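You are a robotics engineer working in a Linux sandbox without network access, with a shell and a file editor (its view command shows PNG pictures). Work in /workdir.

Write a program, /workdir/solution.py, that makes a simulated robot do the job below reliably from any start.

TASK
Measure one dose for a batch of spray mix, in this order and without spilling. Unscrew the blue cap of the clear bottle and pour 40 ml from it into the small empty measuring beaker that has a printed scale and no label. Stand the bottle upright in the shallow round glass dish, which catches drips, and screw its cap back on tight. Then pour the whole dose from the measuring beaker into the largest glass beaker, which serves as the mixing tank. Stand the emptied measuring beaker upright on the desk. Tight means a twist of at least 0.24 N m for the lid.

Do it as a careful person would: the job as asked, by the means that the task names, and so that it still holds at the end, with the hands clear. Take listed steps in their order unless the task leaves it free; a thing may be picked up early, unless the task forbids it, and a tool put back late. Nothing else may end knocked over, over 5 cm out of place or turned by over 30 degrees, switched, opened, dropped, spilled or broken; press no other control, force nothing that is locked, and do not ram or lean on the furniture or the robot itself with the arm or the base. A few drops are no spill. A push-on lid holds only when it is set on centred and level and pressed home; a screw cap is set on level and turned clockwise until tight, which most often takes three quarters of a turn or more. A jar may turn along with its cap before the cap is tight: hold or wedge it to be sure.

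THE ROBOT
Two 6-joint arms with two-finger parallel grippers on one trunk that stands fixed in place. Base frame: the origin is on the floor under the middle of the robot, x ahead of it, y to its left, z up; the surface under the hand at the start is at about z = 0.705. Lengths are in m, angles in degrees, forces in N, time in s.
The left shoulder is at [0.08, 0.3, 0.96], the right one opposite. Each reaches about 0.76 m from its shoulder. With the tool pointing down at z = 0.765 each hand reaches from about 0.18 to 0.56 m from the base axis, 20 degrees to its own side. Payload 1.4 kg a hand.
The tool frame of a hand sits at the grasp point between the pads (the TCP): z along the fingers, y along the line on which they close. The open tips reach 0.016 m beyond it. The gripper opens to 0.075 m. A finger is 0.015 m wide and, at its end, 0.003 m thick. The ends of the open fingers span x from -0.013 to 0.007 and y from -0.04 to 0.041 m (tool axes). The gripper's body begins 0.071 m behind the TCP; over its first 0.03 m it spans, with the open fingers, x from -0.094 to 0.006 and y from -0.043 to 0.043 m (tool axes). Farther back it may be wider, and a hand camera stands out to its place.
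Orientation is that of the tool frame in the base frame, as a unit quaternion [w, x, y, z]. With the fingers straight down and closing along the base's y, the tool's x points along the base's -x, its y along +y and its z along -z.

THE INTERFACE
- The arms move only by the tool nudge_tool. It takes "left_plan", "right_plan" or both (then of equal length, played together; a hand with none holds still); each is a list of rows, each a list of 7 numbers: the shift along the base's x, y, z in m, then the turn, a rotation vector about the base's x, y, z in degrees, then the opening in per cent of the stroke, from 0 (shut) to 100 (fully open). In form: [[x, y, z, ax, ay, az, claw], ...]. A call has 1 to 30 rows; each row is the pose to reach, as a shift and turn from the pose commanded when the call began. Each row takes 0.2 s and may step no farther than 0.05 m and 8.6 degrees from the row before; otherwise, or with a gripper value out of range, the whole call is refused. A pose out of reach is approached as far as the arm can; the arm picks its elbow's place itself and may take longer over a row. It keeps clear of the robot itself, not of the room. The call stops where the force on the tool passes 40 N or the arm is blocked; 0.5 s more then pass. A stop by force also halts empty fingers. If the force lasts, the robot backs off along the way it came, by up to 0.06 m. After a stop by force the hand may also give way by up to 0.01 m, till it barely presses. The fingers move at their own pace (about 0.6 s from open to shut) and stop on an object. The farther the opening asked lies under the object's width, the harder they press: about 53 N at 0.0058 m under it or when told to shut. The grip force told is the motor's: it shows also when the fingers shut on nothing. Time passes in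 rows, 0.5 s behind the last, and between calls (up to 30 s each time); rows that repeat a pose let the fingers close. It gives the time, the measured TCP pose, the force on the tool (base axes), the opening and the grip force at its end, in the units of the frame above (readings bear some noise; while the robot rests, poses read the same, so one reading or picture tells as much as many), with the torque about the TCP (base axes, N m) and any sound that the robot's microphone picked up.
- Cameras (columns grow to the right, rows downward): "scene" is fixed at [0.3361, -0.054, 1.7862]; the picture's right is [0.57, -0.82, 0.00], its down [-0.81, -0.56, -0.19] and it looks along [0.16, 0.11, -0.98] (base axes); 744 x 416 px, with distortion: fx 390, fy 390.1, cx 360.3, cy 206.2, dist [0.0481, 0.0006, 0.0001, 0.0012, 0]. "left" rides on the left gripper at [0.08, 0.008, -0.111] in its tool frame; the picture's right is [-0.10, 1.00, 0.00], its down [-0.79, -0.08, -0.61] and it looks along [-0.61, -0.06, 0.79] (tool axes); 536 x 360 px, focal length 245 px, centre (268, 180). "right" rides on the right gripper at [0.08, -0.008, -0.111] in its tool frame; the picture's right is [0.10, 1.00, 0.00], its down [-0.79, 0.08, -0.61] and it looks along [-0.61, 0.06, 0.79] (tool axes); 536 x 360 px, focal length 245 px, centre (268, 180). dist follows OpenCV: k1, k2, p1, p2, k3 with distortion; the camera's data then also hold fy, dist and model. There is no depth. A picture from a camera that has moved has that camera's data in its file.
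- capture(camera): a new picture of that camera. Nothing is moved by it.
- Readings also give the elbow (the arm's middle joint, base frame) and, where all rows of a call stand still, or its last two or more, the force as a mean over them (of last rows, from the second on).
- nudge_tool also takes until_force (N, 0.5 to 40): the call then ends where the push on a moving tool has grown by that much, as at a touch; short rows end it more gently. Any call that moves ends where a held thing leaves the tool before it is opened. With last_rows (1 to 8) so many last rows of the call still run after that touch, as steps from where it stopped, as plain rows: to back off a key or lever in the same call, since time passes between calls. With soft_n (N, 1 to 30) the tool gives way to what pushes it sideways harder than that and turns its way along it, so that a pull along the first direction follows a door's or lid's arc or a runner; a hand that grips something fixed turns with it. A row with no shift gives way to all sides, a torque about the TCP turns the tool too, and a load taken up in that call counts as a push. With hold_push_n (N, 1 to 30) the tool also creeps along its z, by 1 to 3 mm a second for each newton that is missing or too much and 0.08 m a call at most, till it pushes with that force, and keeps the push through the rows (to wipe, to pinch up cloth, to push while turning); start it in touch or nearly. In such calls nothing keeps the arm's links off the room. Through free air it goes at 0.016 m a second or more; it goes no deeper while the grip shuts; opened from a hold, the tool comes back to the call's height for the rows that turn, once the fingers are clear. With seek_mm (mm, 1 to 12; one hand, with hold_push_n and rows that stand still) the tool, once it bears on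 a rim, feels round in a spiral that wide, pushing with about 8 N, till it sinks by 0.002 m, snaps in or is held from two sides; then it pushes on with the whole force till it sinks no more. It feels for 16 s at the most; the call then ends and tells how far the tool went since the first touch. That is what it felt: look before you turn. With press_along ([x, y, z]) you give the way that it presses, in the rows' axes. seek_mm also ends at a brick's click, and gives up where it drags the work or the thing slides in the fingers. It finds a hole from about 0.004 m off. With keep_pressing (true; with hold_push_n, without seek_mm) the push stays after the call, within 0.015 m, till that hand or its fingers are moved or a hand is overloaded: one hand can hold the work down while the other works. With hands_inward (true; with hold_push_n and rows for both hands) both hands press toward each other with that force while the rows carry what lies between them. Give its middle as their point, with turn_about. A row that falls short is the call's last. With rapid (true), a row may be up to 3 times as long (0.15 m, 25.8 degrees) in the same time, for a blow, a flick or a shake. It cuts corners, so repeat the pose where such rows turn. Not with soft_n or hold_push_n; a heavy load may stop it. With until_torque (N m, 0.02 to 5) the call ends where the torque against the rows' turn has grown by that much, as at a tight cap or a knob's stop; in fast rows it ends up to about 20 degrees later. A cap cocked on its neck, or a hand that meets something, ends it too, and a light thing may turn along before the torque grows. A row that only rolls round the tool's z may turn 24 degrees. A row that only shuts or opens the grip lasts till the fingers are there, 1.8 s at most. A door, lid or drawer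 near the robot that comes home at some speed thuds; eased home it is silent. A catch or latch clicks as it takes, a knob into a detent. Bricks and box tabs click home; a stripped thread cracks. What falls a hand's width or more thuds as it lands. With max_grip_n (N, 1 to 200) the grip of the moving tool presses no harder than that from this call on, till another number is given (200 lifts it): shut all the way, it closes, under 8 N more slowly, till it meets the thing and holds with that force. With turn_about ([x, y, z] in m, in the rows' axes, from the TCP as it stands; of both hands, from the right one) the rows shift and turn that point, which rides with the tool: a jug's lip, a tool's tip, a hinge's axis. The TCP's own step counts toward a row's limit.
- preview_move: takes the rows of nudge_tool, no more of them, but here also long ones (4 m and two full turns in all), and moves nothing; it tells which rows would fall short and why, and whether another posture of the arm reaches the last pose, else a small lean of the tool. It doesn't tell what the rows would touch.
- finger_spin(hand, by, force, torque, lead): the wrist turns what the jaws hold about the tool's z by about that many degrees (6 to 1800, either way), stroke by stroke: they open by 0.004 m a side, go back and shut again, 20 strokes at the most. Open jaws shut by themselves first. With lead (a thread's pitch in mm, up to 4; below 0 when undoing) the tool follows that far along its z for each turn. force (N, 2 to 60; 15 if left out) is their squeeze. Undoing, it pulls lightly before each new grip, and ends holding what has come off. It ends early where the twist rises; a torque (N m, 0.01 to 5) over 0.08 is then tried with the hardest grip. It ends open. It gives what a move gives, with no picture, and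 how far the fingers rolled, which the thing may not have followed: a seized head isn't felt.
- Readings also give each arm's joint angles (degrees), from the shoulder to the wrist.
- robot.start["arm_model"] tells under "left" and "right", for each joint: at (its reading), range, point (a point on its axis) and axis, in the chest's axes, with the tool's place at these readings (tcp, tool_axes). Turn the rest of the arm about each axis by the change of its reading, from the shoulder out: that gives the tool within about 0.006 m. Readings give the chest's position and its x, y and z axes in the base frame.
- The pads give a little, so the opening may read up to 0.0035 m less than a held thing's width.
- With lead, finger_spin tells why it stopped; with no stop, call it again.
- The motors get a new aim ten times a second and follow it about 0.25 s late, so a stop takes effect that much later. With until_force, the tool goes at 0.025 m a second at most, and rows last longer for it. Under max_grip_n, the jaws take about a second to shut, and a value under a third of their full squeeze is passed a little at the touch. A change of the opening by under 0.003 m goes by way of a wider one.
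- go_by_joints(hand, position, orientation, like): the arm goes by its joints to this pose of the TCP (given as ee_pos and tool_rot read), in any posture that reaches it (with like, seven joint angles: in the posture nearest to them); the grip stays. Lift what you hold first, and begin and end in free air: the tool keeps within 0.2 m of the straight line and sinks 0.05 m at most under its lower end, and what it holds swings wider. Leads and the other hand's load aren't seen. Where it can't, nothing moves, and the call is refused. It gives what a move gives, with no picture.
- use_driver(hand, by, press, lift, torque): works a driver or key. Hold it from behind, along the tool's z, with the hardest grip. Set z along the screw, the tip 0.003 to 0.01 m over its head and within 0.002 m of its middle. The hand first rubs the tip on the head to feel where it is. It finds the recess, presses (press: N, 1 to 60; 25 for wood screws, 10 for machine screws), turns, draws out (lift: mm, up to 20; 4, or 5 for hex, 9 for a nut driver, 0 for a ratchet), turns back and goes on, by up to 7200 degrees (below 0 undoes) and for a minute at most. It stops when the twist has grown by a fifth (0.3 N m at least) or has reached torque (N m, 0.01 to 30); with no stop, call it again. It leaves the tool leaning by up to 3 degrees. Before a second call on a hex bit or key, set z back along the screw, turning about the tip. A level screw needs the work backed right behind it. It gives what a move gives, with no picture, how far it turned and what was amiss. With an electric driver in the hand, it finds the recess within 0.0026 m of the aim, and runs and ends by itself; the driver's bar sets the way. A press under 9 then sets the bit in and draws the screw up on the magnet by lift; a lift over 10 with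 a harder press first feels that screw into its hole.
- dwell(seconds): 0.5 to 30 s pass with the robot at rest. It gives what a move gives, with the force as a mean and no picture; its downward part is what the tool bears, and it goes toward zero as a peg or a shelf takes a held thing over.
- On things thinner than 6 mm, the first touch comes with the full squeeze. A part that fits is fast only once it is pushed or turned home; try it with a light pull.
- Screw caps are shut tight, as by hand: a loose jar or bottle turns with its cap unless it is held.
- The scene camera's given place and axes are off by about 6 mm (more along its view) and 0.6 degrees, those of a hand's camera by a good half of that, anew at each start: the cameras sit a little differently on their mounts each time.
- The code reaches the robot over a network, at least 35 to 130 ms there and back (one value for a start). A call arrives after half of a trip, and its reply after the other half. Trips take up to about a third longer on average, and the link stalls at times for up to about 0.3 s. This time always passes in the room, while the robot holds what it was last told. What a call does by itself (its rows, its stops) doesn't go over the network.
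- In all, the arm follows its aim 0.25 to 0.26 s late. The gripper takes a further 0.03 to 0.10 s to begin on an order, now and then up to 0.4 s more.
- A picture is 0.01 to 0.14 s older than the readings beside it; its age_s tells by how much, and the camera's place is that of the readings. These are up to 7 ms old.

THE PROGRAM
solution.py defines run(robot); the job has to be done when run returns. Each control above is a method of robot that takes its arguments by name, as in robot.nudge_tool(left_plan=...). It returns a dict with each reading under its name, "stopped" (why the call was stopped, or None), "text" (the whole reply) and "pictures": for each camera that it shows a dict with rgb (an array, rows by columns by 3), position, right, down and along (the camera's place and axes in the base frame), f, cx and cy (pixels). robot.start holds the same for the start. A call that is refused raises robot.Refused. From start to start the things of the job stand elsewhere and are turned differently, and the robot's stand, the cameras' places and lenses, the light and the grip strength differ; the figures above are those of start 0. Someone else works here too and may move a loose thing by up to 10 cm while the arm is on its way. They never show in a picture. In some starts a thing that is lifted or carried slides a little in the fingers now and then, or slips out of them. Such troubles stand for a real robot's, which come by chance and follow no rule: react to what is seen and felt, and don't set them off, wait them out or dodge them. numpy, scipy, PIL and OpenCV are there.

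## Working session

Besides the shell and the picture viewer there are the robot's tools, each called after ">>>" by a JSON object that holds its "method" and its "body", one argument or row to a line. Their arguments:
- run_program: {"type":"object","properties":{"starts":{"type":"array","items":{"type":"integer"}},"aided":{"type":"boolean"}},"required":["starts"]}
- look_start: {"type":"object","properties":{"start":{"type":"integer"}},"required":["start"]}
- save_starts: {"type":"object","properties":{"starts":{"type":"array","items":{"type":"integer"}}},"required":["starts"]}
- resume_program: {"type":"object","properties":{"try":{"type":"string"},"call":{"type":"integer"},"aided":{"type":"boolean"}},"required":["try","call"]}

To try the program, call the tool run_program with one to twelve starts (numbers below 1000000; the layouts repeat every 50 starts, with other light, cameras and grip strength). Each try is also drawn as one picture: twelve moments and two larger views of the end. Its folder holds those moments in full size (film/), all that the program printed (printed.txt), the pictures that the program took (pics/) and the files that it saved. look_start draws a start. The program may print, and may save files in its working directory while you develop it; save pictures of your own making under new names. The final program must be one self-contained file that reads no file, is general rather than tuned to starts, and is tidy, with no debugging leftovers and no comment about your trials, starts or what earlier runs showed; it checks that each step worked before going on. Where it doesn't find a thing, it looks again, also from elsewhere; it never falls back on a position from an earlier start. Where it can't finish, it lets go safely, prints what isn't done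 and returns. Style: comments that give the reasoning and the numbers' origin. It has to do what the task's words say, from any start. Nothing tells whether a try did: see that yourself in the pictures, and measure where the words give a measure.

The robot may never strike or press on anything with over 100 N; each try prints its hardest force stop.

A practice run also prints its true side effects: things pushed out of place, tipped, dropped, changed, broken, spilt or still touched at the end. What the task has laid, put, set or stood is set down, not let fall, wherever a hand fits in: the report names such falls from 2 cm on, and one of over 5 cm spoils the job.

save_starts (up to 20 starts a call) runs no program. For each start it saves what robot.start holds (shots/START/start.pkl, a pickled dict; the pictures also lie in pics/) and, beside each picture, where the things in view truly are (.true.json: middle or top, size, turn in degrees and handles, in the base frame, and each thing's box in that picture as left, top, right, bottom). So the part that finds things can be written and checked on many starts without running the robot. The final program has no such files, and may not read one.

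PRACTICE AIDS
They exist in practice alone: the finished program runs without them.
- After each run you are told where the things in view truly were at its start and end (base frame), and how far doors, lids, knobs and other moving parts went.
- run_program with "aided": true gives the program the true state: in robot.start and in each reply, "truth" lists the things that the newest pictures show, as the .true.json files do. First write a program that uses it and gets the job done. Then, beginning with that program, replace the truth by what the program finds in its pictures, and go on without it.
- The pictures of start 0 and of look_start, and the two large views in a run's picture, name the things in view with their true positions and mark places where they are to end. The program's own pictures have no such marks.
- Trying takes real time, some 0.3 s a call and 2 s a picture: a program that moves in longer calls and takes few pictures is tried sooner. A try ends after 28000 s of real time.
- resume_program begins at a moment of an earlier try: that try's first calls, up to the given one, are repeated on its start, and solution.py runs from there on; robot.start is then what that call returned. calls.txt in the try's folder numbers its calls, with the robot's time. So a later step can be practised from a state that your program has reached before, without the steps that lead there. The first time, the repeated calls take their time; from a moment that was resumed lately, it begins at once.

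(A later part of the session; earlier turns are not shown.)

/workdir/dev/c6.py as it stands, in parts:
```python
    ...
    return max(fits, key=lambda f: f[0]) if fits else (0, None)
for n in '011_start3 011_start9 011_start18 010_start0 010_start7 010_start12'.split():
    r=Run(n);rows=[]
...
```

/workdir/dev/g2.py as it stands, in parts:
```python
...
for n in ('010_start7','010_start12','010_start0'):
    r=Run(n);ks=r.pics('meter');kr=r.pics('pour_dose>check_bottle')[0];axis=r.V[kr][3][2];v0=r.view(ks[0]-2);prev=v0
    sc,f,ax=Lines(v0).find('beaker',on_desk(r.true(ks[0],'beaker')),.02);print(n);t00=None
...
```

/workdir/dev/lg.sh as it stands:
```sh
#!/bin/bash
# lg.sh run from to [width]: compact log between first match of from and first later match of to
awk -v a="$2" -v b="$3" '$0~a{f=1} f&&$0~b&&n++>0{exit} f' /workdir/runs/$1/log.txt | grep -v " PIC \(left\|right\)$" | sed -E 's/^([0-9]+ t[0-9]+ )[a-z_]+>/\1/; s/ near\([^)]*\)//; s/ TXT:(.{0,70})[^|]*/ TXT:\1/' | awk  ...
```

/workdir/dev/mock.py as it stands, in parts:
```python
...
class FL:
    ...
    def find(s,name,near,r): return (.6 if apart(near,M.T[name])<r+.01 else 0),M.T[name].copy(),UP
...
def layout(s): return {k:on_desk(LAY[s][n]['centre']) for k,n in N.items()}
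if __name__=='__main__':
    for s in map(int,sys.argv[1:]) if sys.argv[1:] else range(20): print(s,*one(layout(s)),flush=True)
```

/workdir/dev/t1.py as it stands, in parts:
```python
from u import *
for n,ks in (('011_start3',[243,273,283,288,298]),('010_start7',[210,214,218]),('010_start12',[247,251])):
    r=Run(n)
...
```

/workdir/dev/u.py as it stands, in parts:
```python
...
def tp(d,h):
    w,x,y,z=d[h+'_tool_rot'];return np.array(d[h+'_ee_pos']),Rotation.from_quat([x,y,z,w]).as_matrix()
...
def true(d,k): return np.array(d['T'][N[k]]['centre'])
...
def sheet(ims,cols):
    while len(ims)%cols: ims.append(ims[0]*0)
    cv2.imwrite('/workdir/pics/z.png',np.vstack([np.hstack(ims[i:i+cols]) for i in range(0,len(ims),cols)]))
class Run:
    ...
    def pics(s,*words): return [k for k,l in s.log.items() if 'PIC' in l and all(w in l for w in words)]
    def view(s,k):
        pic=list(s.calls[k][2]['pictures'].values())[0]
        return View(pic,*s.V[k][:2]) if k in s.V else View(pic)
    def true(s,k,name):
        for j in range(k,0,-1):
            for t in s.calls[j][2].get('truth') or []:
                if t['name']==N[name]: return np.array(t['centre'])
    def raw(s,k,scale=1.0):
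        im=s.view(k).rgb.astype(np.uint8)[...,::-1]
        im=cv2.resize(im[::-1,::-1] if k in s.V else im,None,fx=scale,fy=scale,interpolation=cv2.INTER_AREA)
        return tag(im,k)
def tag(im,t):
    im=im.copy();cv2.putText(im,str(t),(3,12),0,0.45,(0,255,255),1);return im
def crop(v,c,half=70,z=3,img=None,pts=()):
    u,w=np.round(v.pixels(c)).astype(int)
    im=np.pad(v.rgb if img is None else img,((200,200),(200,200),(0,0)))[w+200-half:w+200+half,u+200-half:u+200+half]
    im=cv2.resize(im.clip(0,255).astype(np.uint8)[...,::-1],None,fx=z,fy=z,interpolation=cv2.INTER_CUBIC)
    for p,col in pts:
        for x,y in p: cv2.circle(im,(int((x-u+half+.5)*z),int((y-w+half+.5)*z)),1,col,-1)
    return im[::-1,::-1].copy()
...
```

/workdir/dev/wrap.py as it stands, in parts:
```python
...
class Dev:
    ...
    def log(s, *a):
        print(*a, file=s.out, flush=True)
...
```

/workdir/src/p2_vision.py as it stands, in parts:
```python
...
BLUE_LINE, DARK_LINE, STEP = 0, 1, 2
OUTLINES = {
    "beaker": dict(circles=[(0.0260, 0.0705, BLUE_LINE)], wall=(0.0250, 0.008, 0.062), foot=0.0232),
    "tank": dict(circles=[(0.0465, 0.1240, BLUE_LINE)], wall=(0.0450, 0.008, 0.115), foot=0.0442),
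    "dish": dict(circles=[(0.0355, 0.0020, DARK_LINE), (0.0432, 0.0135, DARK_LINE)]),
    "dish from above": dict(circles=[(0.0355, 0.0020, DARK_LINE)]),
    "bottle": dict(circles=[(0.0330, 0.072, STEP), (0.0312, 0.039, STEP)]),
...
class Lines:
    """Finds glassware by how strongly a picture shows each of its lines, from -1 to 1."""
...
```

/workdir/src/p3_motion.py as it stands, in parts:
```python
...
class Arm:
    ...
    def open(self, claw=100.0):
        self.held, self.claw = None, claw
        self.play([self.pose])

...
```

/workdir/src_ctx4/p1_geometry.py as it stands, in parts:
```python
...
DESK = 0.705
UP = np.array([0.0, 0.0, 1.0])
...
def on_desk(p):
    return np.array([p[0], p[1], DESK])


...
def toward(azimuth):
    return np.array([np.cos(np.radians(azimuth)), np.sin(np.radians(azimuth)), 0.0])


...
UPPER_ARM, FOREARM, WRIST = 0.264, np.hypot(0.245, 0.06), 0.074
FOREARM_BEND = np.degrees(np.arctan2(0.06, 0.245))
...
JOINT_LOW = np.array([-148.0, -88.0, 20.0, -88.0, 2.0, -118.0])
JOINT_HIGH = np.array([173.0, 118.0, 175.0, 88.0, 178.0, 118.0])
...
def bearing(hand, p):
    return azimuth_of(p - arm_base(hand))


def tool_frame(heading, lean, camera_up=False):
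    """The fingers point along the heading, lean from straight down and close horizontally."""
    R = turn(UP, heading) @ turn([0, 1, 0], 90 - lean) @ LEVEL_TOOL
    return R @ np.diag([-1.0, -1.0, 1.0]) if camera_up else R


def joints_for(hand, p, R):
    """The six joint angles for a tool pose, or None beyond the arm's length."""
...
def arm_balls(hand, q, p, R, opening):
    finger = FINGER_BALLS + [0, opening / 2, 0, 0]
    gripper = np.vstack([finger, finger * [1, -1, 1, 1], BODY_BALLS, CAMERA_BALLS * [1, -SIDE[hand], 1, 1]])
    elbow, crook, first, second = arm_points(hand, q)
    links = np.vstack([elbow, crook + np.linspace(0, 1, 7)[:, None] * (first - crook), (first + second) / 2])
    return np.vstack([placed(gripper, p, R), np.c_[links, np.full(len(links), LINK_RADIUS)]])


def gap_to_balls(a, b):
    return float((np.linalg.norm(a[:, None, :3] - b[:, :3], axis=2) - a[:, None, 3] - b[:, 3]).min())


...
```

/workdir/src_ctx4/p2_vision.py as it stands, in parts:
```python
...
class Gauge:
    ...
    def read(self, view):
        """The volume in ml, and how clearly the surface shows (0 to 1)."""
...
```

```bash
cd /workdir/dev; cat > st2.py <<'E'
from u import *
for _f in ('p3_motion',): exec(compile(open('/workdir/src/%s.py'%_f).read(),_f,'exec'))
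for x,y in ((.34,-.18),(.38,-.12),(.44,-.12),(.36,-.06)):
  sp=np.array([x,y,DESK])
  for off in (58,68,80):
    h=bearing('right',sp)+off
    rp=(sp+.066*UP+.003*toward(h),tool_frame(h,56,True));qr=joints_for('right',*rp)
    if qr is None: continue
    rb=arm_balls('right',qr,*rp,.065);out=[]
    for sw in range(-65,50,10):
        p,R=sp+.132*UP,tool_frame(bearing('left',sp)+sw,45);q=joints_for('left',p,R)
        b=arm_balls('left',q,p,R,.055);sp_=np.array([q-JOINT_LOW,JOINT_HIGH-q]).min(0)
        st=UPPER_ARM + FOREARM - abs(UPPER_ARM + FOREARM * np.exp(1j * np.radians(q[2] - FOREARM_BEND)))
        out.append('%d:%.0f/%.0f/j%d=%.0f'%(sw,st*1000,1000*gap_to_balls(b,rb),sp_.argmin(),sp_.min()))
    print((x,y),off,'Rspare %.0f'%np.min([qr-JOINT_LOW,JOINT_HIGH-qr]),' '.join(out))
E
python st2.py
```

```text
(0.34, -0.18) 58 Rspare 27 -65:22/29/j2=27 -55:47/32/j2=43 -45:68/34/j2=53 -35:85/30/j4=60 -25:98/24/j2=66 -15:107/18/j2=69 -5:111/12/j2=70 5:111/5/j2=70 15:107/-3/j2=69 25:98/-10/j2=66 35:85/-17/j4=60 45:68/-24/j2=53
(0.34, -0.18) 68 Rspare 33 -65:22/23/j2=27 -55:47/29/j2=43 -45:68/32/j2=53 -35:85/34/j4=60 -25:98/30/j2=66 -15:107/24/j2=69 -5:111/18/j2=70 5:111/12/j2=70 15:107/5/j2=69 25:98/-3/j2=66 35:85/-10/j4=60 45:68/-17/j2=53
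(0.34, -0.18) 80 Rspare 37 -65:22/15/j2=27 -55:47/21/j2=43 -45:68/27/j2=53 -35:85/32/j4=60 -25:98/33/j2=66 -15:107/31/j2=69 -5:111/25/j2=70 5:111/19/j2=70 15:107/13/j2=69 25:98/6/j2=66 35:85/-1/j4=60 45:68/-8/j2=53
(0.38, -0.12) 58 Rspare 17 -65:48/29/j3=41 -55:73/32/j4=49 -45:94/34/j4=54 -35:112/30/j4=60 -25:125/24/j4=68 -15:134/18/j4=75 -5:138/11/j2=75 5:138/4/j2=75 15:134/-3/j4=75 25:125/-11/j4=68 35:112/-18/j4=60 45:94/-24/j4=54
(0.38, -0.12) 68 Rspare 32 -65:48/23/j3=41 -55:73/29/j4=49 -45:94/32/j4=54 -35:112/34/j4=60 -25:125/30/j4=68 -15:134/24/j4=75 -5:138/18/j2=75 5:138/11/j2=75 15:134/4/j4=75 25:125/-3/j4=68 35:112/-11/j4=60 45:94/-18/j4=54
(0.38, -0.12) 80 Rspare 35 -65:48/16/j3=41 -55:73/22/j4=49 -45:94/28/j4=54 -35:112/32/j4=60 -25:125/33/j4=68 -15:134/31/j4=75 -5:138/25/j2=75 5:138/19/j2=75 15:134/12/j4=75 25:125/5/j4=68 35:112/-2/j4=60 45:94/-9/j4=54
(0.44, -0.12) 58 Rspare 10 -65:12/32/j2=18 -55:36/34/j2=37 -45:58/30/j2=48 -35:75/24/j2=56 -25:88/18/j2=62 -15:96/12/j2=65 -5:101/5/j2=67 5:101/-2/j2=67 15:96/-10/j2=65 25:88/-17/j2=62 35:75/-24/j2=56 45:58/-28/j2=48
(0.44, -0.12) 68 Rspare 29 -65:12/28/j2=18 -55:36/32/j2=37 -45:58/34/j2=48 -35:75/30/j2=56 -25:88/24/j2=62 -15:96/18/j2=65 -5:101/12/j2=67 5:101/5/j2=67 15:96/-2/j2=65 25:88/-10/j2=62 35:75/-17/j2=56 45:58/-24/j2=48
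(0.44, -0.12) 80 Rspare 34 -65:12/21/j2=18 -55:36/27/j2=37 -45:58/32/j2=48 -35:75/33/j2=56 -25:88/31/j2=62 -15:96/26/j2=65 -5:101/20/j2=67 5:101/13/j2=67 15:96/6/j2=65 25:88/-1/j2=62 35:75/-8/j2=56 45:58/-16/j2=48
(0.36, -0.06) 58 Rspare 14 -65:104/25/j4=45 -55:129/31/j4=48 -45:151/32/j4=53 -35:169/33/j4=60 -25:182/28/j2=62 -15:192/22/j2=59 -5:196/15/j2=58 5:196/9/j2=58 15:192/2/j2=59 25:182/-6/j2=62 35:169/-13/j4=60 45:151/-20/j4=53
(0.36, -0.06) 68 Rspare 32 -65:104/19/j4=45 -55:129/25/j4=48 -45:151/31/j4=53 -35:169/32/j4=60 -25:182/33/j2=62 -15:192/28/j2=59 -5:196/22/j2=58 5:196/15/j2=58 15:192/9/j2=59 25:182/2/j2=62 35:169/-6/j4=60 45:151/-13/j4=53
(0.36, -0.06) 80 Rspare 34 -65:104/11/j4=45 -55:129/18/j4=48 -45:151/24/j4=53 -35:169/30/j4=60 -25:182/32/j2=62 -15:192/33/j2=59 -5:196/29/j2=58 5:196/23/j2=58 15:192/17/j2=59 25:182/10/j2=62 35:169/3/j4=60 45:151/-4/j4=53
```

```bash
cd /workdir; for s in 2 4 5 6 9 10 18; do echo "== $s"; grep -A1 "stand_in_dish.* PIC right" runs/012_start$s/log.txt | grep "find dish" | cut -c10-100; done; dev/lg.sh 012_start5 "recap>screw_tight" "TROUBLE" 215 | tail -22
```

```text
== 2
dish near(518,-212,705) r0.03 -> 0.37 (525.7,-202.1,707.6) axis(1,1)
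dish near(526,-202,708) r0.02 -> 0.21 (523.1,-197.3,704.3) axis(-4,-5)
dish near(526,-202,708) r0.03 -> 0.42 (525.4,-201.1,704.3) axis(3,-3)
dish near(525,-201,704) r0.02 -> 0.28 (522.7,-198.0,707.1) axis(-0,-9)
== 4
dish near(532,-289,705) r0.03 -> 0.23 (525.5,-277.1,705.5) axis(1,0)
dish near(526,-277,705) r0.02 -> 0.20 (523.1,-273.6,709.9) axis(3,-6)
dish near(526,-277,705) r0.03 -> 0.19 (524.1,-277.4,706.0) axis(3,-3)
dish near(532,-289,705) r0.03 -> 0.14 (569.8,-262.1,714.4) axis(-8,2)
dish near(532,-289,705) r0.03 -> 0.34 (524.9,-275.6,704.9) axis(-1,0)
dish near(525,-276,705) r0.02 -> 0.24 (523.4,-274.1,710.1) axis(-1,-2)
== 5
dish near(583,-288,705) r0.03 -> 0.38 (564.2,-279.5,697.4) axis(3,4)
dish near(564,-279,697) r0.02 -> 0.22 (568.7,-279.3,706.3) axis(-10,-2)
dish near(564,-279,697) r0.03 -> 0.34 (565.2,-276.0,691.4) axis(-2,7)
dish near(565,-276,691) r0.02 -> 0.22 (570.4,-276.4,697.9) axis(-7,-1)
dish near(570,-276,698) r0.02 -> 0.30 (570.5,-276.4,697.4) axis(-1,-1)
== 6
dish near(479,-349,705) r0.03 -> 0.28 (496.3,-328.3,703.2) axis(-0,-1)
dish near(496,-328,703) r0.02 -> 0.31 (498.0,-333.1,705.6) axis(6,-4)
== 9
dish near(625,-164,705) r0.03 -> 0.35 (622.4,-168.7,704.5) axis(-2,-2)
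dish near(622,-169,704) r0.02 -> 0.34 (623.4,-166.6,704.7) axis(6,-5)
== 10
dish near(564,-112,705) r0.03 -> 0.29 (584.0,-102.4,688.2) axis(-3,8)
dish near(584,-102,688) r0.02 -> 0.22 (578.1,-114.4,679.9) axis(8,2)
dish near(578,-114,680) r0.02 -> 0.23 (580.1,-114.4,684.5) axis(-2,-6)
== 18
dish near(501,-418,705) r0.03 -> 0.24 (509.1,-430.8,701.3) axis(5,-3)
dish near(509,-431,701) r0.02 -> 0.22 (512.1,-426.8,699.9) axis(2,-6)
325 t381 approach>settle L1 d(-2,4,-8) r(-2,0,0) c0 ->(425,245,910) F(3,-1,1) M(8,1,-2) o54.0  |b(424,240,900) t25 y8
326 t382 approach>wait L3 d(0,0,0) r(0,0,0) c0 ->(425,245,910) F(2,-2,-0) M(7,-1,2) o54.0  {find tank r0.03 -> 0.44 (520.2,258.9,699.6) axis(3,1)}
328 t385 travel L7 d(103,-27,-11) r(6,-9,1) c0 ->(523,219,900) F(-7,2,-1) M(-4,6,-5) o54.0  |b(524,215,890) t20 y9
329 t386 settle L1 d(5,-0,-1) r(1,-1,1) c0 ->(531,217,900) F(2,-0,-0) M(-13,8,0) o54.0  |b(532,214,891) t19 y10 {find tank r0.02 -> 0.42 (519.7,257.1,702.2) axis(3,2)}
331 t388 empty_beaker L5 d(-3,-3,-21) r(-25,0,-0) c0 ->(527,214,871) F(7,-2,-1) M(4,10,3) o54.0  |b(527,204,860) t42 y9
332 t389 settle L1 d(1,0,9) r(-1,-1,-0) c0 ->(528,212,878) F(-3,0,-3) M(2,-4,0) o54.0  |b(527,203,867) t43 y8 {find tank r0.02 -> 0.41 (525.1,259.0,705.6) axis(2,2)}
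334 t394 empty_beaker L16 d(4,13,1) r(-50,-1,0) c0 ->(534,226,889) F(-2,-1,1) M(6,4,-3) o53.6  |b(534,207,882) t93 y3
335 t396 empty_beaker L6 d(-2,12,-3) r(-25,0,-1) c0 ->(534,239,890) F(-3,-0,3) M(17,12,6) o53.6  |b(535,220,888) t119 y-2
336 t398 wait L8 d(0,0,0) r(0,0,0) c0 ->(534,239,890) F(-2,-0,3) M(28,19,1) o53.6 
337 t402 empty_beaker L17 d(-2,-12,10) r(120,2,-0) c0 ->(531,227,896) F(-4,3,-1) M(-10,8,-3) o53.6  |b(533,227,889) t3 y9
338 t406 carry>travel L16 d(-94,-176,-110) r(1,-2,-102) c0 ->(436,54,786) F(-1,1,2) M(3,7,10) o53.6  |b(439,54,774) t1 y-91
339 t407 put_down>lower_to_touch>settle L2 d(0,0,-23) r(0,0,0) c0 ->(435,55,762) F(-2,1,5) M(6,11,6) o53.6  |b(437,55,750) t0 y-91
340 t408 put_down>lower_to_touch L1 d(1,-1,-6) r(-0,-0,0) c0 ->(434,54,754) F(-3,2,1) M(1,6,3) o53.6  |b(436,55,742) t1 y-91
341 t408 put_down>lower_to_touch L1 d(3,-0,-6) r(-0,-1,0) c0 ->(441,50,753) F(-2,1,4) M(4,12,1) o53.6  |b(444,50,742) t2 y-91
342 t409 put_down>lower_to_touch L1 d(-4,4,-6) r(1,1,0) c0 ->(441,51,753) F(-3,1,5) M(7,14,2) o53.6 
343 t410 let_go>relax L1 d(4,-3,12) r(-1,-1,-0) c0 ->(441,51,754) F(1,-2,1) M(8,11,5) o53.6 
344 t411 let_go>open L1 d(0,0,0) r(0,0,0) c100 ->(441,51,754) F(2,-1,-2) M(0,1,-3) o74.9  |b(444,50,741) t0 y-91
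345 t412 let_go>withdraw>settle L4 d(0,0,25) r(0,0,0) c100 ->(442,50,780) F(2,-1,-4) M(-7,-6,2) o74.9 
346 t414 let_go>withdraw>settle L4 d(-18,12,48) r(0,0,0) c100 ->(424,61,828) F(3,0,-3) M(1,-7,-6) o74.9 
347 t415 settle L2 d(-24,16,4) r(0,1,-1) c100 ->(402,75,833) F(6,-4,-4) M(0,2,-2) o74.9  {find beaker r0.03 -> 0.65 (438.0,51.7,709.2) axis(0,0)}
349 t419 travel L13 d(-212,325,97) r(-2,58,61) c100 ->(185,400,930) F(2,-1,-3) M(1,-1,4) o74.9  {volume None calm 0.17 }
```

```bash
cd /workdir/dev; cat > d1.py <<'E'
from u import *
ims=[]
for s in (2,4,5,6,10,18):
    r=Run('012_start%d'%s)
    for k in ([k for k in r.pics('PIC right','stand_in_dish>approach')][0],[k for k in r.pics('stand_in_dish PIC right')][0]):
        v=r.view(k);t=r.true(k,'dish')
        im=crop(v,t,90,2)[::-1,::-1]
        ims.append(tag(im,'%d %d'%(s,k)))
sheet(ims,4)
E
python d1.py
```

```text
(no output)
```

View /workdir/pics/z.png

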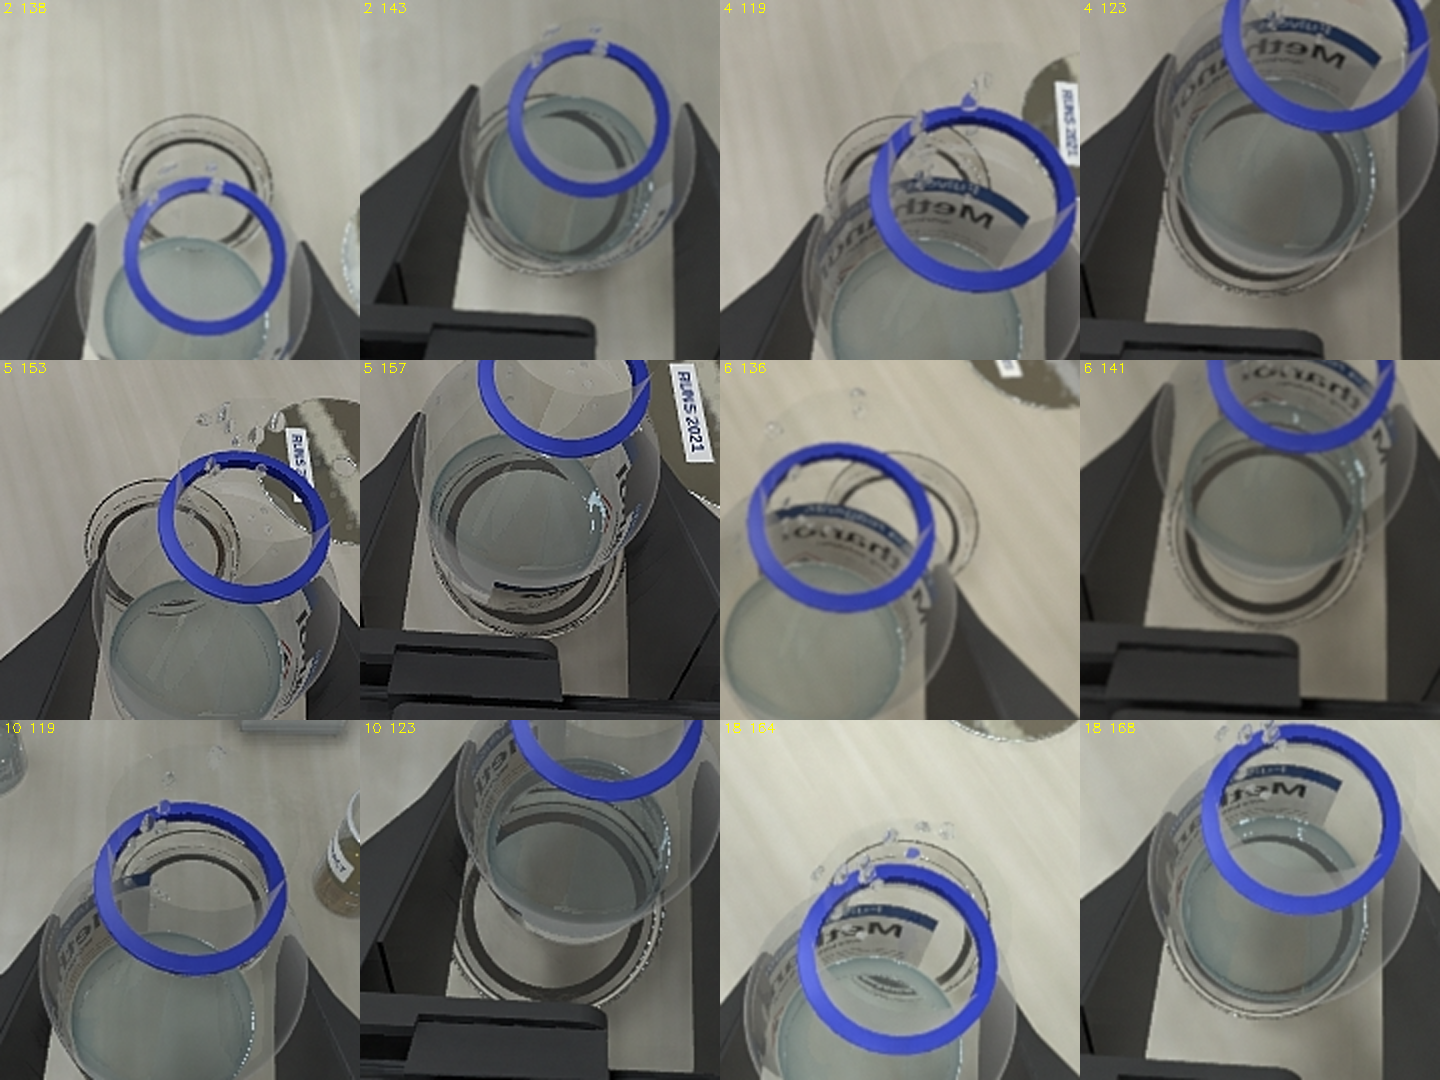

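```bash
cd /workdir/dev; cat > d2.py <<'E'
from u import *
BAND=3
OUTLINES['dish']=dict(circles=[(0.0355,0.0020,BAND),(0.0432,0.0135,DARK_LINE)])
_resp=Lines.response
def mk(v,sig,div,w):
    L=Lines(v)
    b=cv2.GaussianBlur(np.log(v.rgb[...,2]+12),(0,0),sig)/div
    s=lambda dx,dy: cv2.Sobel(b,cv2.CV_32F,dx,dy,ksize=1 if 2 in (dx,dy) else 3)
    L.fields[BAND]=[s(2,0),s(1,1)/4,s(0,2)]
    L.response=lambda look,f,nx,ny:_resp(DARK_LINE if look==BAND else look,f,nx,ny)
    return L
if __name__=='__main__':
  data=[]
  for n in ['012_start%d'%s for s in (2,4,5,6,9,10,18)]+['011_start3','011_start9','011_start18']:
    r=Run(n)
    a=r.pics('PIC right','stand_in_dish>approach')[0];u=r.pics('stand_in_dish PIC right')[0];c=r.pics('pour_dose>check_bottle')[0]
    (p,R),held=r.V[c][2:4]
    data.append((n,r.view(a),r.view(u),on_desk(r.true(u,'dish')),r.view(c),p+R@held[1]-.03*UP))
  for sig,div,cs in ((.9,.06,None),(1.6,.02,None),(1.6,.01,None),(2.2,.01,None),(1.6,.01,1)):
    OUTLINES['dish']=dict(circles=[(0.0355,0.0020,BAND),(0.0432,0.0135,DARK_LINE)][:cs])
    A=[];U=[];C=[]
    for n,va,vu,t,vc,f in data:
        A.append(mk(va,sig,div,0).find('dish',t,.02)[0]);s,x,ax=mk(vu,sig,div,0).find('dish',t,.02);U.append((s*100,*((x-t)*1000)));C.append(mk(vc,sig,div,0).find('dish',f,.02)[0])
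    print(sig,div,cs,'appr',(np.array(A)*100).round(),'\n   under',np.array(U)[:,0].round(),'chance',(np.array(C)*100).round())
    print('   err',np.array(U)[:,1:].round().astype(int).tolist())
E
time python d2.py
```

```text
0.9 0.06 None appr [37. 22. 37. 29. 35. 24. 23. 24. 36. 28.] 
   under [22. 19. 22. 31. 34. 29. 22. 31. 30. 25.] chance [16.  9. 12.  9. 21. 14. 15. 10. 19. 15.]
   err [[7, -1, 0], [0, -4, 4], [-5, 5, -1], [7, 6, 1], [3, 5, 0], [7, 2, -3], [1, -6, -4], [1, -5, -1], [3, 5, 0], [-2, -7, 1]]
1.6 0.02 None appr [40. 24. 41. 30. 37. 26. 21. 28. 38. 28.] 
   under [28. 25. 28. 37. 41. 39. 27. 35. 37. 31.] chance [14. 11. 14. 11. 18. 25. 19. 12. 18. 18.]
   err [[6, -2, 4], [1, -4, 6], [-4, 5, -1], [7, 6, 0], [3, 5, 1], [6, 1, 2], [-1, -6, 3], [0, -7, 3], [3, 5, 2], [-2, -6, 1]]
1.6 0.01 None appr [42. 26. 43. 32. 39. 28. 22. 30. 40. 30.] 
   under [32. 27. 31. 41. 44. 43. 30. 39. 40. 34.] chance [15. 13. 16. 14. 19. 22. 22. 14. 19. 21.]
   err [[6, -2, 4], [1, -4, 6], [-4, 4, 0], [7, 6, 1], [3, 5, 1], [6, 1, 1], [-2, -6, 3], [0, -7, 3], [3, 5, 2], [-2, -6, 1]]
2.2 0.01 None appr [41. 25. 42. 31. 37. 29. 21. 29. 39. 27.] 
   under [30. 27. 30. 39. 42. 41. 31. 38. 38. 33.] chance [14. 11. 20. 13. 17. 25. 21. 13. 17. 21.]
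   err [[6, -2, 4], [1, -3, 2], [-5, 5, 1], [7, 6, 0], [3, 5, 1], [6, 1, 2], [-1, -6, 3], [1, -6, 1], [3, 5, 1], [-2, -6, 1]]
1.6 0.01 1 appr [58. 32. 55. 44. 48. 50. 39. 41. 51. 40.] 
   under [55. 48. 51. 74. 74. 70. 47. 68. 68. 49.] chance [36. 22. 28. 26. 29. 36. 44. 26. 28. 44.]
   err [[5, -2, 7], [0, -5, 7], [-5, 3, 2], [6, 5, 0], [3, 5, 2], [7, 1, -1], [1, -6, 0], [0, -7, 7], [2, 3, 4], [-2, -7, 6]]
real	0m54.307s
user	0m52.693s
sys	0m0.966s
```

```bash
cd /workdir; sed -n 283,352p runs/012_start5/log.txt | grep -v " PIC " | sed -E 's/^([0-9]+ t[0-9]+ )[a-z_]+>/\1/; s/ near\([^)]*\)//' | awk '/^    /{sub(/^ +/,""); printf " {%s}",$0;next} {printf "\n%s",$0}' | cut -c1-260
```

```text
177 t206 put_down>lower_to_touch R1 d(-1,-1,-6) r(-1,0,-0) c0 ->(576,-274,772) F(4,-3,-1) M(-23,25,-7) o64.9  {plan_station (420,-80) 111 -112}
178 t209 slide_dish R8 d(-38,50,3) r(-1,1,9) c0 ->(538,-228,771) F(2,-2,-1) M(3,-5,0) o64.9  |B(542,-236,776) t1 y43 |D(545,-242,712) t0 y-166
179 t211 slide_dish R8 d(-40,52,-1) r(-1,1,11) c0 ->(498,-174,770) F(-1,-0,1) M(17,-11,-6) o64.9  |B(504,-183,776) t0 y53 |D(508,-190,712) t0 y-155
180 t213 slide_dish R8 d(-41,48,-1) r(0,-0,11) c0 ->(461,-126,770) F(4,-2,-3) M(8,0,-2) o64.9  |B(468,-135,776) t1 y63 |D(473,-142,712) t0 y-145
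181 t216 slide_dish R8 d(-43,48,0) r(0,-0,12) c0 ->(415,-76,770) F(-5,1,2) M(5,-2,-4) o64.9  |B(424,-86,776) t1 y75 |D(431,-91,712) t0 y-133
182 t216 slide_dish R1 d(2,-2,0) r(0,0,-0) c0 ->(416,-77,770) F(-5,1,-0) M(17,-2,-6) o64.9 
183 t217 straighten_bottle>relax R1 d(4,-1,6) r(0,-1,-1) c0 ->(417,-78,771) F(5,-0,-2) M(-10,0,2) o64.9 
184 t218 straighten_bottle>open R1 d(0,0,0) r(0,0,0) c100 ->(417,-78,771) F(2,-0,-2) M(-1,-3,-2) o75.1 
185 t220 straighten_bottle>shut_on R1 d(0,0,0) r(0,0,0) c0 ->(416,-78,771) F(1,0,0) M(4,0,0) o64.8  |B(425,-88,776) t0 y75 {fit_ring -> (418.9,-80.3,820.8)}
187 t222 seat_cap>travel L7 d(-125,-194,65) r(-17,-10,10) c0 ->(421,-84,884) F(5,-4,-0) M(2,3,-8) o32.3  |L(422,-84,877) t3 y19
188 t222 seat_cap>settle L1 d(1,-1,8) r(-1,-1,1) c0 ->(422,-84,890) F(0,-0,-1) M(-2,4,-9) o32.2  |L(424,-83,883) t4 y20
189 t224 seat_cap>wait L2 d(0,0,0) r(0,0,0) c0 ->(422,-84,890) F(1,-2,-1) M(2,4,-1) o32.2  {cap_from_side -> (422.7,-84.3,885.7)} {fit_ring -> (421.0,-90.9,828.0)}
191 t225 seat_cap L1 d(-3,-5,-8) r(-0,0,-0) c0 ->(421,-89,891) F(4,-4,0) M(9,6,0) o32.2  |L(423,-88,884) t5 y20 {cap_from_side -> (421.3,-90.1,886.4)} {fit_ring -> (420.2,-90.8,829.1)}
193 t226 seat_cap L1 d(-2,1,-8) r(1,1,0) c0 ->(420,-88,889) F(2,-1,2) M(4,4,-1) o32.2  {cap_from_side -> (420.2,-89.5,884.4)} {fit_ring -> (420.0,-89.6,828.9)}
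195 t226 seat_cap L1 d(-1,2,-8) r(0,0,0) c0 ->(418,-87,881) F(3,-2,1) M(7,0,2) o32.2  |L(420,-87,875) t4 y20 {cap_from_side -> (418.5,-87.9,876.9)} {fit_ring -> (421.3,-89.8,828.3)}
197 t228 seat_cap L1 d(2,0,-8) r(0,0,-0) c0 ->(417,-88,873) F(-0,-1,1) M(7,3,3) o32.2  |L(419,-88,868) t4 y20 {cap_from_side -> (416.6,-88.0,869.1)} {fit_ring -> (421.1,-89.6,827.6)}
199 t229 seat_cap L1 d(4,0,-8) r(-0,-0,0) c0 ->(420,-88,861) F(-4,4,1) M(-8,-5,7) o32.2  |L(421,-89,856) t4 y20 {cap_from_side -> (420.1,-89.4,857.2)} {fit_ring -> (422.6,-88.8,827.3)}
201 t230 seat_cap L1 d(2,2,-1) r(-0,-0,-0) c0 ->(421,-88,862) F(1,-1,1) M(4,0,0) o32.2  {cap_from_side -> (421.7,-88.8,857.6)} {fit_ring -> (422.9,-87.9,827.9)}
203 t231 seat_cap L1 d(0,3,-1) r(-0,-0,0) c0 ->(421,-84,857) F(0,-1,1) M(5,6,5) o32.2  |L(422,-85,852) t4 y19 {cap_from_side -> (421.9,-85.1,853.1)} {fit_ring -> (423.2,-87.5,828.5)}
205 t232 seat_cap>shift L5 d(0,0,-12) r(0,0,0) c0 ->(423,-86,854) F(-0,-0,2) M(0,12,5) o32.2  |L(423,-87,849) t5 y19 {cap_from_side -> (423.1,-86.5,849.6)} {fit_ring -> (423.2,-87.7,827.8)}
207 t251 seat_cap L3 d(0,0,0) r(0,0,0) c0 ->(423,-85,846) F(-6,3,10) M(2,-3,7) o32.2 hold_push_n=5 seek_mm=4 press_along=[0, 0, -1] TXT:the left tool went since the first touch: [-0.0001, 0.0004, 0.0017] |B(427,-90,775) t1 y75 |L(425,-88,843) t16 y19 {cap_from
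209 t253 screw_tight>twist L8 d(0,0,-1) r(0,-0,-60) c0 ->(422,-84,848) F(-5,2,13) M(15,-1,15) o32.2 until_torque=0.45 |L(425,-89,843) t14 y-43
210 t254 screw_tight>regrip_cap>open L1 d(0,0,0) r(0,0,0) c72 ->(421,-74,820) F(-1,-0,6) M(-14,-7,3) o54.7  |B(425,-88,775) t0 y75 |L(424,-88,840) t0 y-39
211 t256 screw_tight>regrip_cap>twist L7 d(0,0,0) r(0,0,54) c72 ->(398,-49,780) F(4,-2,-1) M(5,5,-7) o53.8  {cap_from_side -> None}
213 t257 open L1 d(0,0,0) r(0,0,0) c100 ->(397,-48,779) F(3,-2,-2) M(4,4,-4) o74.8 
214 t258 withdraw>settle L4 d(0,0,25) r(0,0,0) c100 ->(395,-46,801) F(1,0,-2) M(-2,-5,-1) o74.8 
215 t260 withdraw>settle L5 d(-9,15,90) r(-0,-0,0) c100 ->(385,-33,892) F(-1,1,-4) M(-9,-10,0) o74.8  {recover TROUBLE the left hand's camera does not find the cap} {plan_station (419,-81) 111 -112}
216 t261 slide_dish R1 d(0,-0,-6) r(0,0,-1) c0 ->(417,-79,770) F(2,-2,1) M(-14,5,8) o64.8 
217 t262 slide_dish R1 d(-1,0,-0) r(0,-0,-0) c0 ->(417,-78,770) F(3,-0,0) M(-27,-1,8) o64.8 
218 t263 straighten_bottle>relax R1 d(1,-1,6) r(-0,0,0) c0 ->(417,-79,771) F(4,0,0) M(8,0,-7) o64.8 
219 t264 straighten_bottle>open R1 d(0,0,0) r(0,0,0) c100 ->(417,-79,771) F(2,0,-1) M(2,-6,-1) o74.8 
220 t265 straighten_bottle>shut_on R1 d(0,0,0) r(0,0,0) c0 ->(417,-79,771) F(2,-0,0) M(3,2,0) o65.0 
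```

```bash
cd /workdir; for s in 2 6 18; do echo; echo == $s; awk '/seat_cap>shift/{f=1} f&&/return_dish|let_go|withdraw/{exit} f' runs/012_start$s/log.txt | grep -v " PIC \|fit_ring\|cap_from\|shut_on" | sed -E 's/^([0-9]+) t[0-9]+ [a-z_]+>/\1 /; s/screw_tight>//; s/regrip_cap>//; s/grip_cap>//; s/ c[0-9]+ / /; s/until_torque=0.45//; s/STOP:.{30}([^|]{0,30})[^|]*/STOP/; s/ TXT[^|]*//; s/ o[0-9.]+//' | cut -c1-150 | head -24; done; grep -c seek_mm runs/012_start*/log.txt
```

```text
== 2
197 seat_cap>shift L5 d(0,0,-15) r(0,0,0) ->(358,-175,857) F(-2,8,6) M(-71,-7,-9)  |B(358,-166,776) t1 y31 |L(357,-166,852) t2 y-30
199 seat_cap L3 d(0,0,0) r(0,0,0) ->(359,-174,856) F(3,-3,8) M(9,5,-9) hold_push_n=5 seek_mm=4 press_along=[0, 0, -1]|B(356,-160,775) t1 y32 |D(361,-1
201 seat_cap>settle L4 d(-3,5,27) r(13,8,1) ->(346,-154,854) F(-2,6,5) M(-26,-19,-9)  |B(353,-155,776) t1 y33 |L(345,-146,851) t5 y-30
202 seat_cap>settle L2 d(10,-15,29) r(-4,-3,0) ->(346,-152,856) F(1,2,0) M(-6,-11,-6)  |L(344,-144,851) t6 y-30
203 seat_cap>wait L2 d(0,0,0) r(0,0,0) ->(346,-152,856) F(2,-0,-1) M(-8,-5,-6) 
205 seat_cap L1 d(8,-9,12) r(-5,-3,0) ->(346,-152,856) F(6,-7,0) M(11,3,-8)  |L(344,-144,851) t4 y-30
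207 seat_cap L1 d(7,-9,12) r(-3,-2,-0) ->(350,-158,860) F(4,-4,-1) M(9,-2,3)  |L(347,-149,854) t2 y-30
209 seat_cap L1 d(5,-4,6) r(-1,-1,-0) ->(352,-162,863) F(1,-1,-2) M(4,0,4)  |L(349,-154,857) t1 y-30
211 seat_cap L1 d(3,1,-2) r(-0,-0,0) ->(354,-162,864) F(1,-2,-0) M(10,3,6) 
213 seat_cap L1 d(3,1,-2) r(0,-0,0) ->(356,-164,865) F(2,-2,-2) M(6,3,4)  |L(350,-157,859) t1 y-30
215 seat_cap L1 d(1,4,-3) r(1,0,-0) ->(358,-161,865) F(3,-4,0) M(3,7,2)  |L(353,-154,859) t1 y-30
217 seat_cap L1 d(-2,2,-3) r(0,1,-0) ->(358,-159,864) F(2,-3,1) M(-2,-1,6) 
219 seat_cap L1 d(-2,0,-4) r(0,0,0) ->(356,-158,860) F(1,-3,1) M(1,-2,-2)  |L(352,-151,855) t1 y-30
221 seat_cap L1 d(-0,-3,-1) r(-0,-0,0) ->(355,-159,860) F(-2,2,0) M(-3,-1,-5) 
223 seat_cap L1 d(0,-3,-1) r(-0,-0,0) ->(356,-161,862) F(1,0,1) M(9,4,-5)  |L(353,-153,857) t1 y-30
225 seat_cap L1 d(-2,-0,-4) r(0,0,-0) ->(355,-161,860) F(-3,5,0) M(-4,2,6)  |L(353,-153,855) t1 y-30
227 seat_cap>shift L6 d(0,0,-16) r(0,0,0) ->(359,-168,858) F(-0,2,6) M(-17,-8,-12)  |B(355,-160,776) t0 y32 |L(356,-160,854) t3 y-30
229 seat_cap L3 d(0,0,0) r(0,0,0) ->(359,-173,856) F(4,-3,6) M(6,-6,-5) hold_push_n=5 seek_mm=4 press_along=[0, 0, -1]|D(360,-156,712) t0 y-12 |L(358,
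231 seat_cap>settle L4 d(-4,12,29) r(12,8,0) ->(344,-147,855) F(-1,1,5) M(-3,-17,-4)  |B(352,-155,776) t1 y33 |L(341,-140,851) t5 y-30
232 seat_cap>settle L2 d(12,-14,30) r(-5,-3,0) ->(345,-146,856) F(0,-1,-1) M(-4,-14,3) 
233 seat_cap>wait L2 d(0,0,0) r(0,0,0) ->(344,-146,856) F(0,-1,-0) M(-4,-16,1) 
235 seat_cap L1 d(11,-16,12) r(-4,-3,-0) ->(347,-149,858) F(2,-4,1) M(7,0,4)  |L(342,-142,853) t5 y-30
237 seat_cap L1 d(10,-13,12) r(-4,-3,-0) ->(355,-161,869) F(2,-3,0) M(12,6,-2)  |L(351,-154,863) t2 y-30
239 seat_cap L1 d(1,1,-8) r(-0,-0,-0) ->(357,-162,869) F(-2,0,1) M(7,6,6) 

== 6
176 seat_cap>shift L5 d(0,0,-15) r(0,0,0) ->(374,-179,857) F(0,0,5) M(8,9,-1)  |B(378,-164,776) t1 y163 |L(378,-165,841) t1 y99
178 twist L8 d(0,0,-1) r(0,0,-60) ->(378,-181,857) F(-8,7,2) M(-2,-34,15)  |L(379,-164,840) t1 y39
179 open L1 d(0,0,0) r(0,0,0) ->(376,-179,853) F(3,-2,1) M(5,0,1) 
180 twist L7 d(0,0,0) r(0,-0,58) ->(371,-175,836) F(0,0,0) M(-2,-4,-10) 
182 settle L2 d(4,-7,21) r(0,-1,1) ->(375,-180,854) F(3,-4,-3) M(-3,-2,-8) 
183 settle L1 d(0,-1,3) r(-0,0,-0) ->(375,-182,858) F(-2,4,-2) M(-5,-6,-8) 
185 settle L1 d(-2,4,0) r(-0,0,-0) ->(374,-181,864) F(5,-7,-1) M(8,1,-6) 
186 settle L1 d(-1,3,-6) r(0,0,-0) ->(372,-177,856) F(4,-7,-1) M(8,6,1) 
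188 settle L1 d(2,-2,2) r(-0,0,-0) ->(373,-178,858) F(-1,3,-2) M(-1,-3,-4) 
191 twist L8 d(1,-2,-1) r(-0,0,-60) ->(386,-188,875) F(-8,7,1) M(15,-31,28)  |B(376,-163,777) t3 y162 |D(379,-167,712) t0 y-68 |L(379,-165,840) t3 y-2
192 open L1 d(0,0,0) r(0,0,0) ->(377,-182,867) F(-6,7,-0) M(4,-13,1) 
193 twist L8 d(3,-5,17) r(0,0,59) ->(380,-187,889) F(2,-1,4) M(-22,0,-21)  |B(379,-168,776) t3 y162 |L(381,-170,840) t3 y-21
195 settle L2 d(-7,6,-37) r(1,-0,2) ->(374,-182,854) F(-0,1,2) M(4,4,-9) 
196 settle L1 d(-1,1,-2) r(1,1,-0) ->(372,-180,848) F(-2,4,2) M(-1,-7,-1) 
198 settle L1 d(4,-4,9) r(-0,0,-0) ->(375,-184,856) F(-3,5,0) M(-5,-8,-1) 
201 twist L8 d(-1,4,-1) r(-0,0,-60) ->(382,-189,864) F(4,-6,2) M(27,-13,16)  |B(378,-166,776) t3 y162 |L(380,-168,839) t3 y-80
202 open L1 d(0,0,0) r(0,0,0) ->(374,-181,853) F(-5,5,-0) M(0,-4,4) 
203 twist L8 d(-3,-1,-12) r(-0,0,60) ->(372,-180,831) F(3,-3,0) M(7,2,-10) 
205 settle L2 d(3,-5,26) r(-1,-1,0) ->(372,-183,850) F(1,-0,-2) M(-2,-5,-4) 
206 settle L1 d(2,-2,7) r(-0,-1,-0) ->(374,-186,858) F(1,-2,-1) M(-5,-3,-2) 
208 settle L1 d(-0,4,-0) r(0,-0,0) ->(375,-185,862) F(3,-3,-1) M(0,-1,2) 
209 settle L1 d(-1,3,-4) r(0,0,-0) ->(373,-181,857) F(3,-5,-1) M(5,4,2) 
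212 twist L15 d(-0,1,-1) r(0,-0,-60) ->(379,-182,862) F(-7,8,-0) M(-18,-26,11)  |B(376,-162,778) t3 y163 |D(378,-165,712) t0 y-68 |L(378,-165,840) t3 
213 open L1 d(0,0,0) r(0,0,0) ->(374,-178,856) F(-5,4,-1) M(3,-15,0)  |B(376,-162,776) t3 y163

== 18
212 seat_cap>shift L5 d(0,0,-13) r(0,0,0) ->(354,-192,865) F(0,2,5) M(-5,2,-8)  |L(362,-183,847) t4 y169
214 seat_cap L3 d(0,0,0) r(0,0,0) ->(357,-195,860) F(1,0,1) M(-9,-2,-5) hold_push_n=5 seek_mm=4 press_along=[0, 0, -1] STOP|B(364,-185,776) t1 y-124 |
216 twist L8 d(0,0,-1) r(-0,0,-60) ->(362,-197,861) F(0,-1,-1) M(-5,-10,3)  |L(365,-187,840) t2 y109
217 open L1 d(0,0,0) r(0,0,0) ->(360,-195,857) F(-0,1,0) M(4,-15,3) 
218 twist L7 d(0,0,0) r(0,0,58) ->(356,-194,849) F(5,-8,-2) M(7,11,-12) 
220 settle L1 d(4,-6,10) r(3,2,2) ->(362,-202,877) F(-2,5,1) M(-11,-5,-5) 
221 settle L1 d(-2,3,-18) r(2,1,0) ->(358,-197,856) F(-3,7,-1) M(-7,-5,-8) 
224 twist L8 d(-1,2,-1) r(-0,-0,-60) ->(367,-206,869) F(-4,5,1) M(-7,33,41)  |B(366,-184,776) t3 y-124 |L(366,-188,840) t3 y52
225 open L1 d(0,0,0) r(0,0,0) ->(369,-206,870) F(-3,4,0) M(5,-3,5) 
226 twist L7 d(3,-5,8) r(-0,-0,54) ->(362,-201,853) F(4,-5,-1) M(-6,-4,-4)  |L(366,-188,840) t3 y57
228 settle L2 d(-5,7,0) r(-1,4,4) ->(356,-193,851) F(5,-9,-3) M(4,1,-1) 
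229 settle L1 d(1,-0,2) r(-0,-0,-0) ->(355,-192,851) F(2,-4,-1) M(4,-2,1) 
231 settle L1 d(7,-6,7) r(-0,-0,-0) ->(361,-198,866) F(-3,3,-0) M(-5,-7,2) 
232 settle L1 d(1,1,-8) r(1,0,-0) ->(362,-198,863) F(-7,9,1) M(-1,-10,4) 
234 settle L1 d(-2,3,-5) r(0,0,0) ->(362,-198,861) F(0,-2,2) M(5,-1,3) 
235 settle L1 d(-2,3,-3) r(0,0,0) ->(359,-192,852) F(1,-3,-0) M(10,4,1) 
237 settle L1 d(3,-4,6) r(-1,-0,0) ->(360,-194,855) F(-2,1,0) M(10,-3,0) 
238 settle L1 d(1,-2,3) r(-0,-0,0) ->(362,-196,858) F(-5,7,-1) M(-1,-1,6) 
240 twist L8 d(-4,2,-1) r(0,-0,-60) ->(369,-206,874) F(-4,3,2) M(13,27,34)  |L(365,-187,840) t3 y-1
241 open L1 d(0,0,0) r(0,0,0) ->(368,-204,866) F(6,-7,-1) M(11,5,1) 
242 twist L7 d(-1,1,9) r(0,0,55) ->(360,-196,861) F(5,-7,-0) M(5,2,-6)  |L(365,-187,840) t3 y11
244 settle L1 d(-8,8,-15) r(-0,5,4) ->(349,-184,842) F(4,-5,-3) M(5,-6,-3) 
245 settle L1 d(4,-4,4) r(-1,0,-0) ->(350,-185,843) F(-2,2,-2) M(1,-2,-2) 
247 settle L2 d(12,-13,14) r(-0,-0,0) ->(365,-204,879) F(-5,6,1) M(-8,-9,1) 
runs/012_start1/log.txt:0
runs/012_start10/log.txt:0
runs/012_start18/log.txt:1
runs/012_start2/log.txt:4
runs/012_start4/log.txt:0
runs/012_start5/log.txt:1
runs/012_start6/log.txt:0
runs/012_start9/log.txt:0
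```

```bash
cd /workdir/dev; cat > dr.py <<'E'
from u import *
for n in sys.argv[1:]:
    r=Run(n)
    for ph in ('unscrew','screw_tight'):
        out=[]
        for k,l in r.log.items():
            if '>'+ph+'>regrip_cap>twist' in l:
                cmd=np.array(r.calls[k][1]['left_plan'][-1][:3])
                a=tp(r.calls[k-3][2],'left')[0] if r.calls[k-3][0]=='nudge_tool' else None
                b=tp(r.calls[k-2][2],'left')[0];c=tp(r.calls[k][2],'left')[0]
                out.append('%+.0f/%+.0f(%+.0f)'%(1000*(b-a)[2],1000*(c-a)[2],1000*cmd[2]))
        print(n,ph,' '.join(out))
E
python dr.py 012_start{2,4,5,6,9,10,18} 011_start{3,9}; python - <<'E'
from u import *
r=Run('012_start2');ims=[]
for k in (196,198,200,228):
    v=r.view(k);ims.append(r.raw(k,0.9))
sheet(ims,2)
E
ls ../runs/012_start2/film | head -30
```

```text
012_start2 unscrew +1/+10(+0) +2/+4(-7) +1/-12(-12) +1/-0(-2)
00_0s.png
01_18s.png
02_44s.png
03_67s.png
04_95s.png
05_124s.png
06_148s.png
07_187s.png
08_240s.png
09_320s.png
10_396s.png
11_461s.pngTraceback (most recent call last):
  File "/workdir/dev/dr.py", line 11, in <module>
    out.append('%+.0f/%+.0f(%+.0f)'%(1000*(b-a)[2],1000*(c-a)[2],1000*cmd[2]))
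                                           ~^~
TypeError: unsupported operand type(s) for -: 'float' and 'NoneType'
Traceback (most recent call last):
  File "<stdin>", line 4, in <module>
  File "/workdir/dev/u.py", line 34, in view
    pic=list(s.calls[k][2]['pictures'].values())[0]
        ~~~~~~~~~~~~~~~~~~~~~~~~~~~~~~~~~~~~~~~~^^^
IndexError: list index out of range
```

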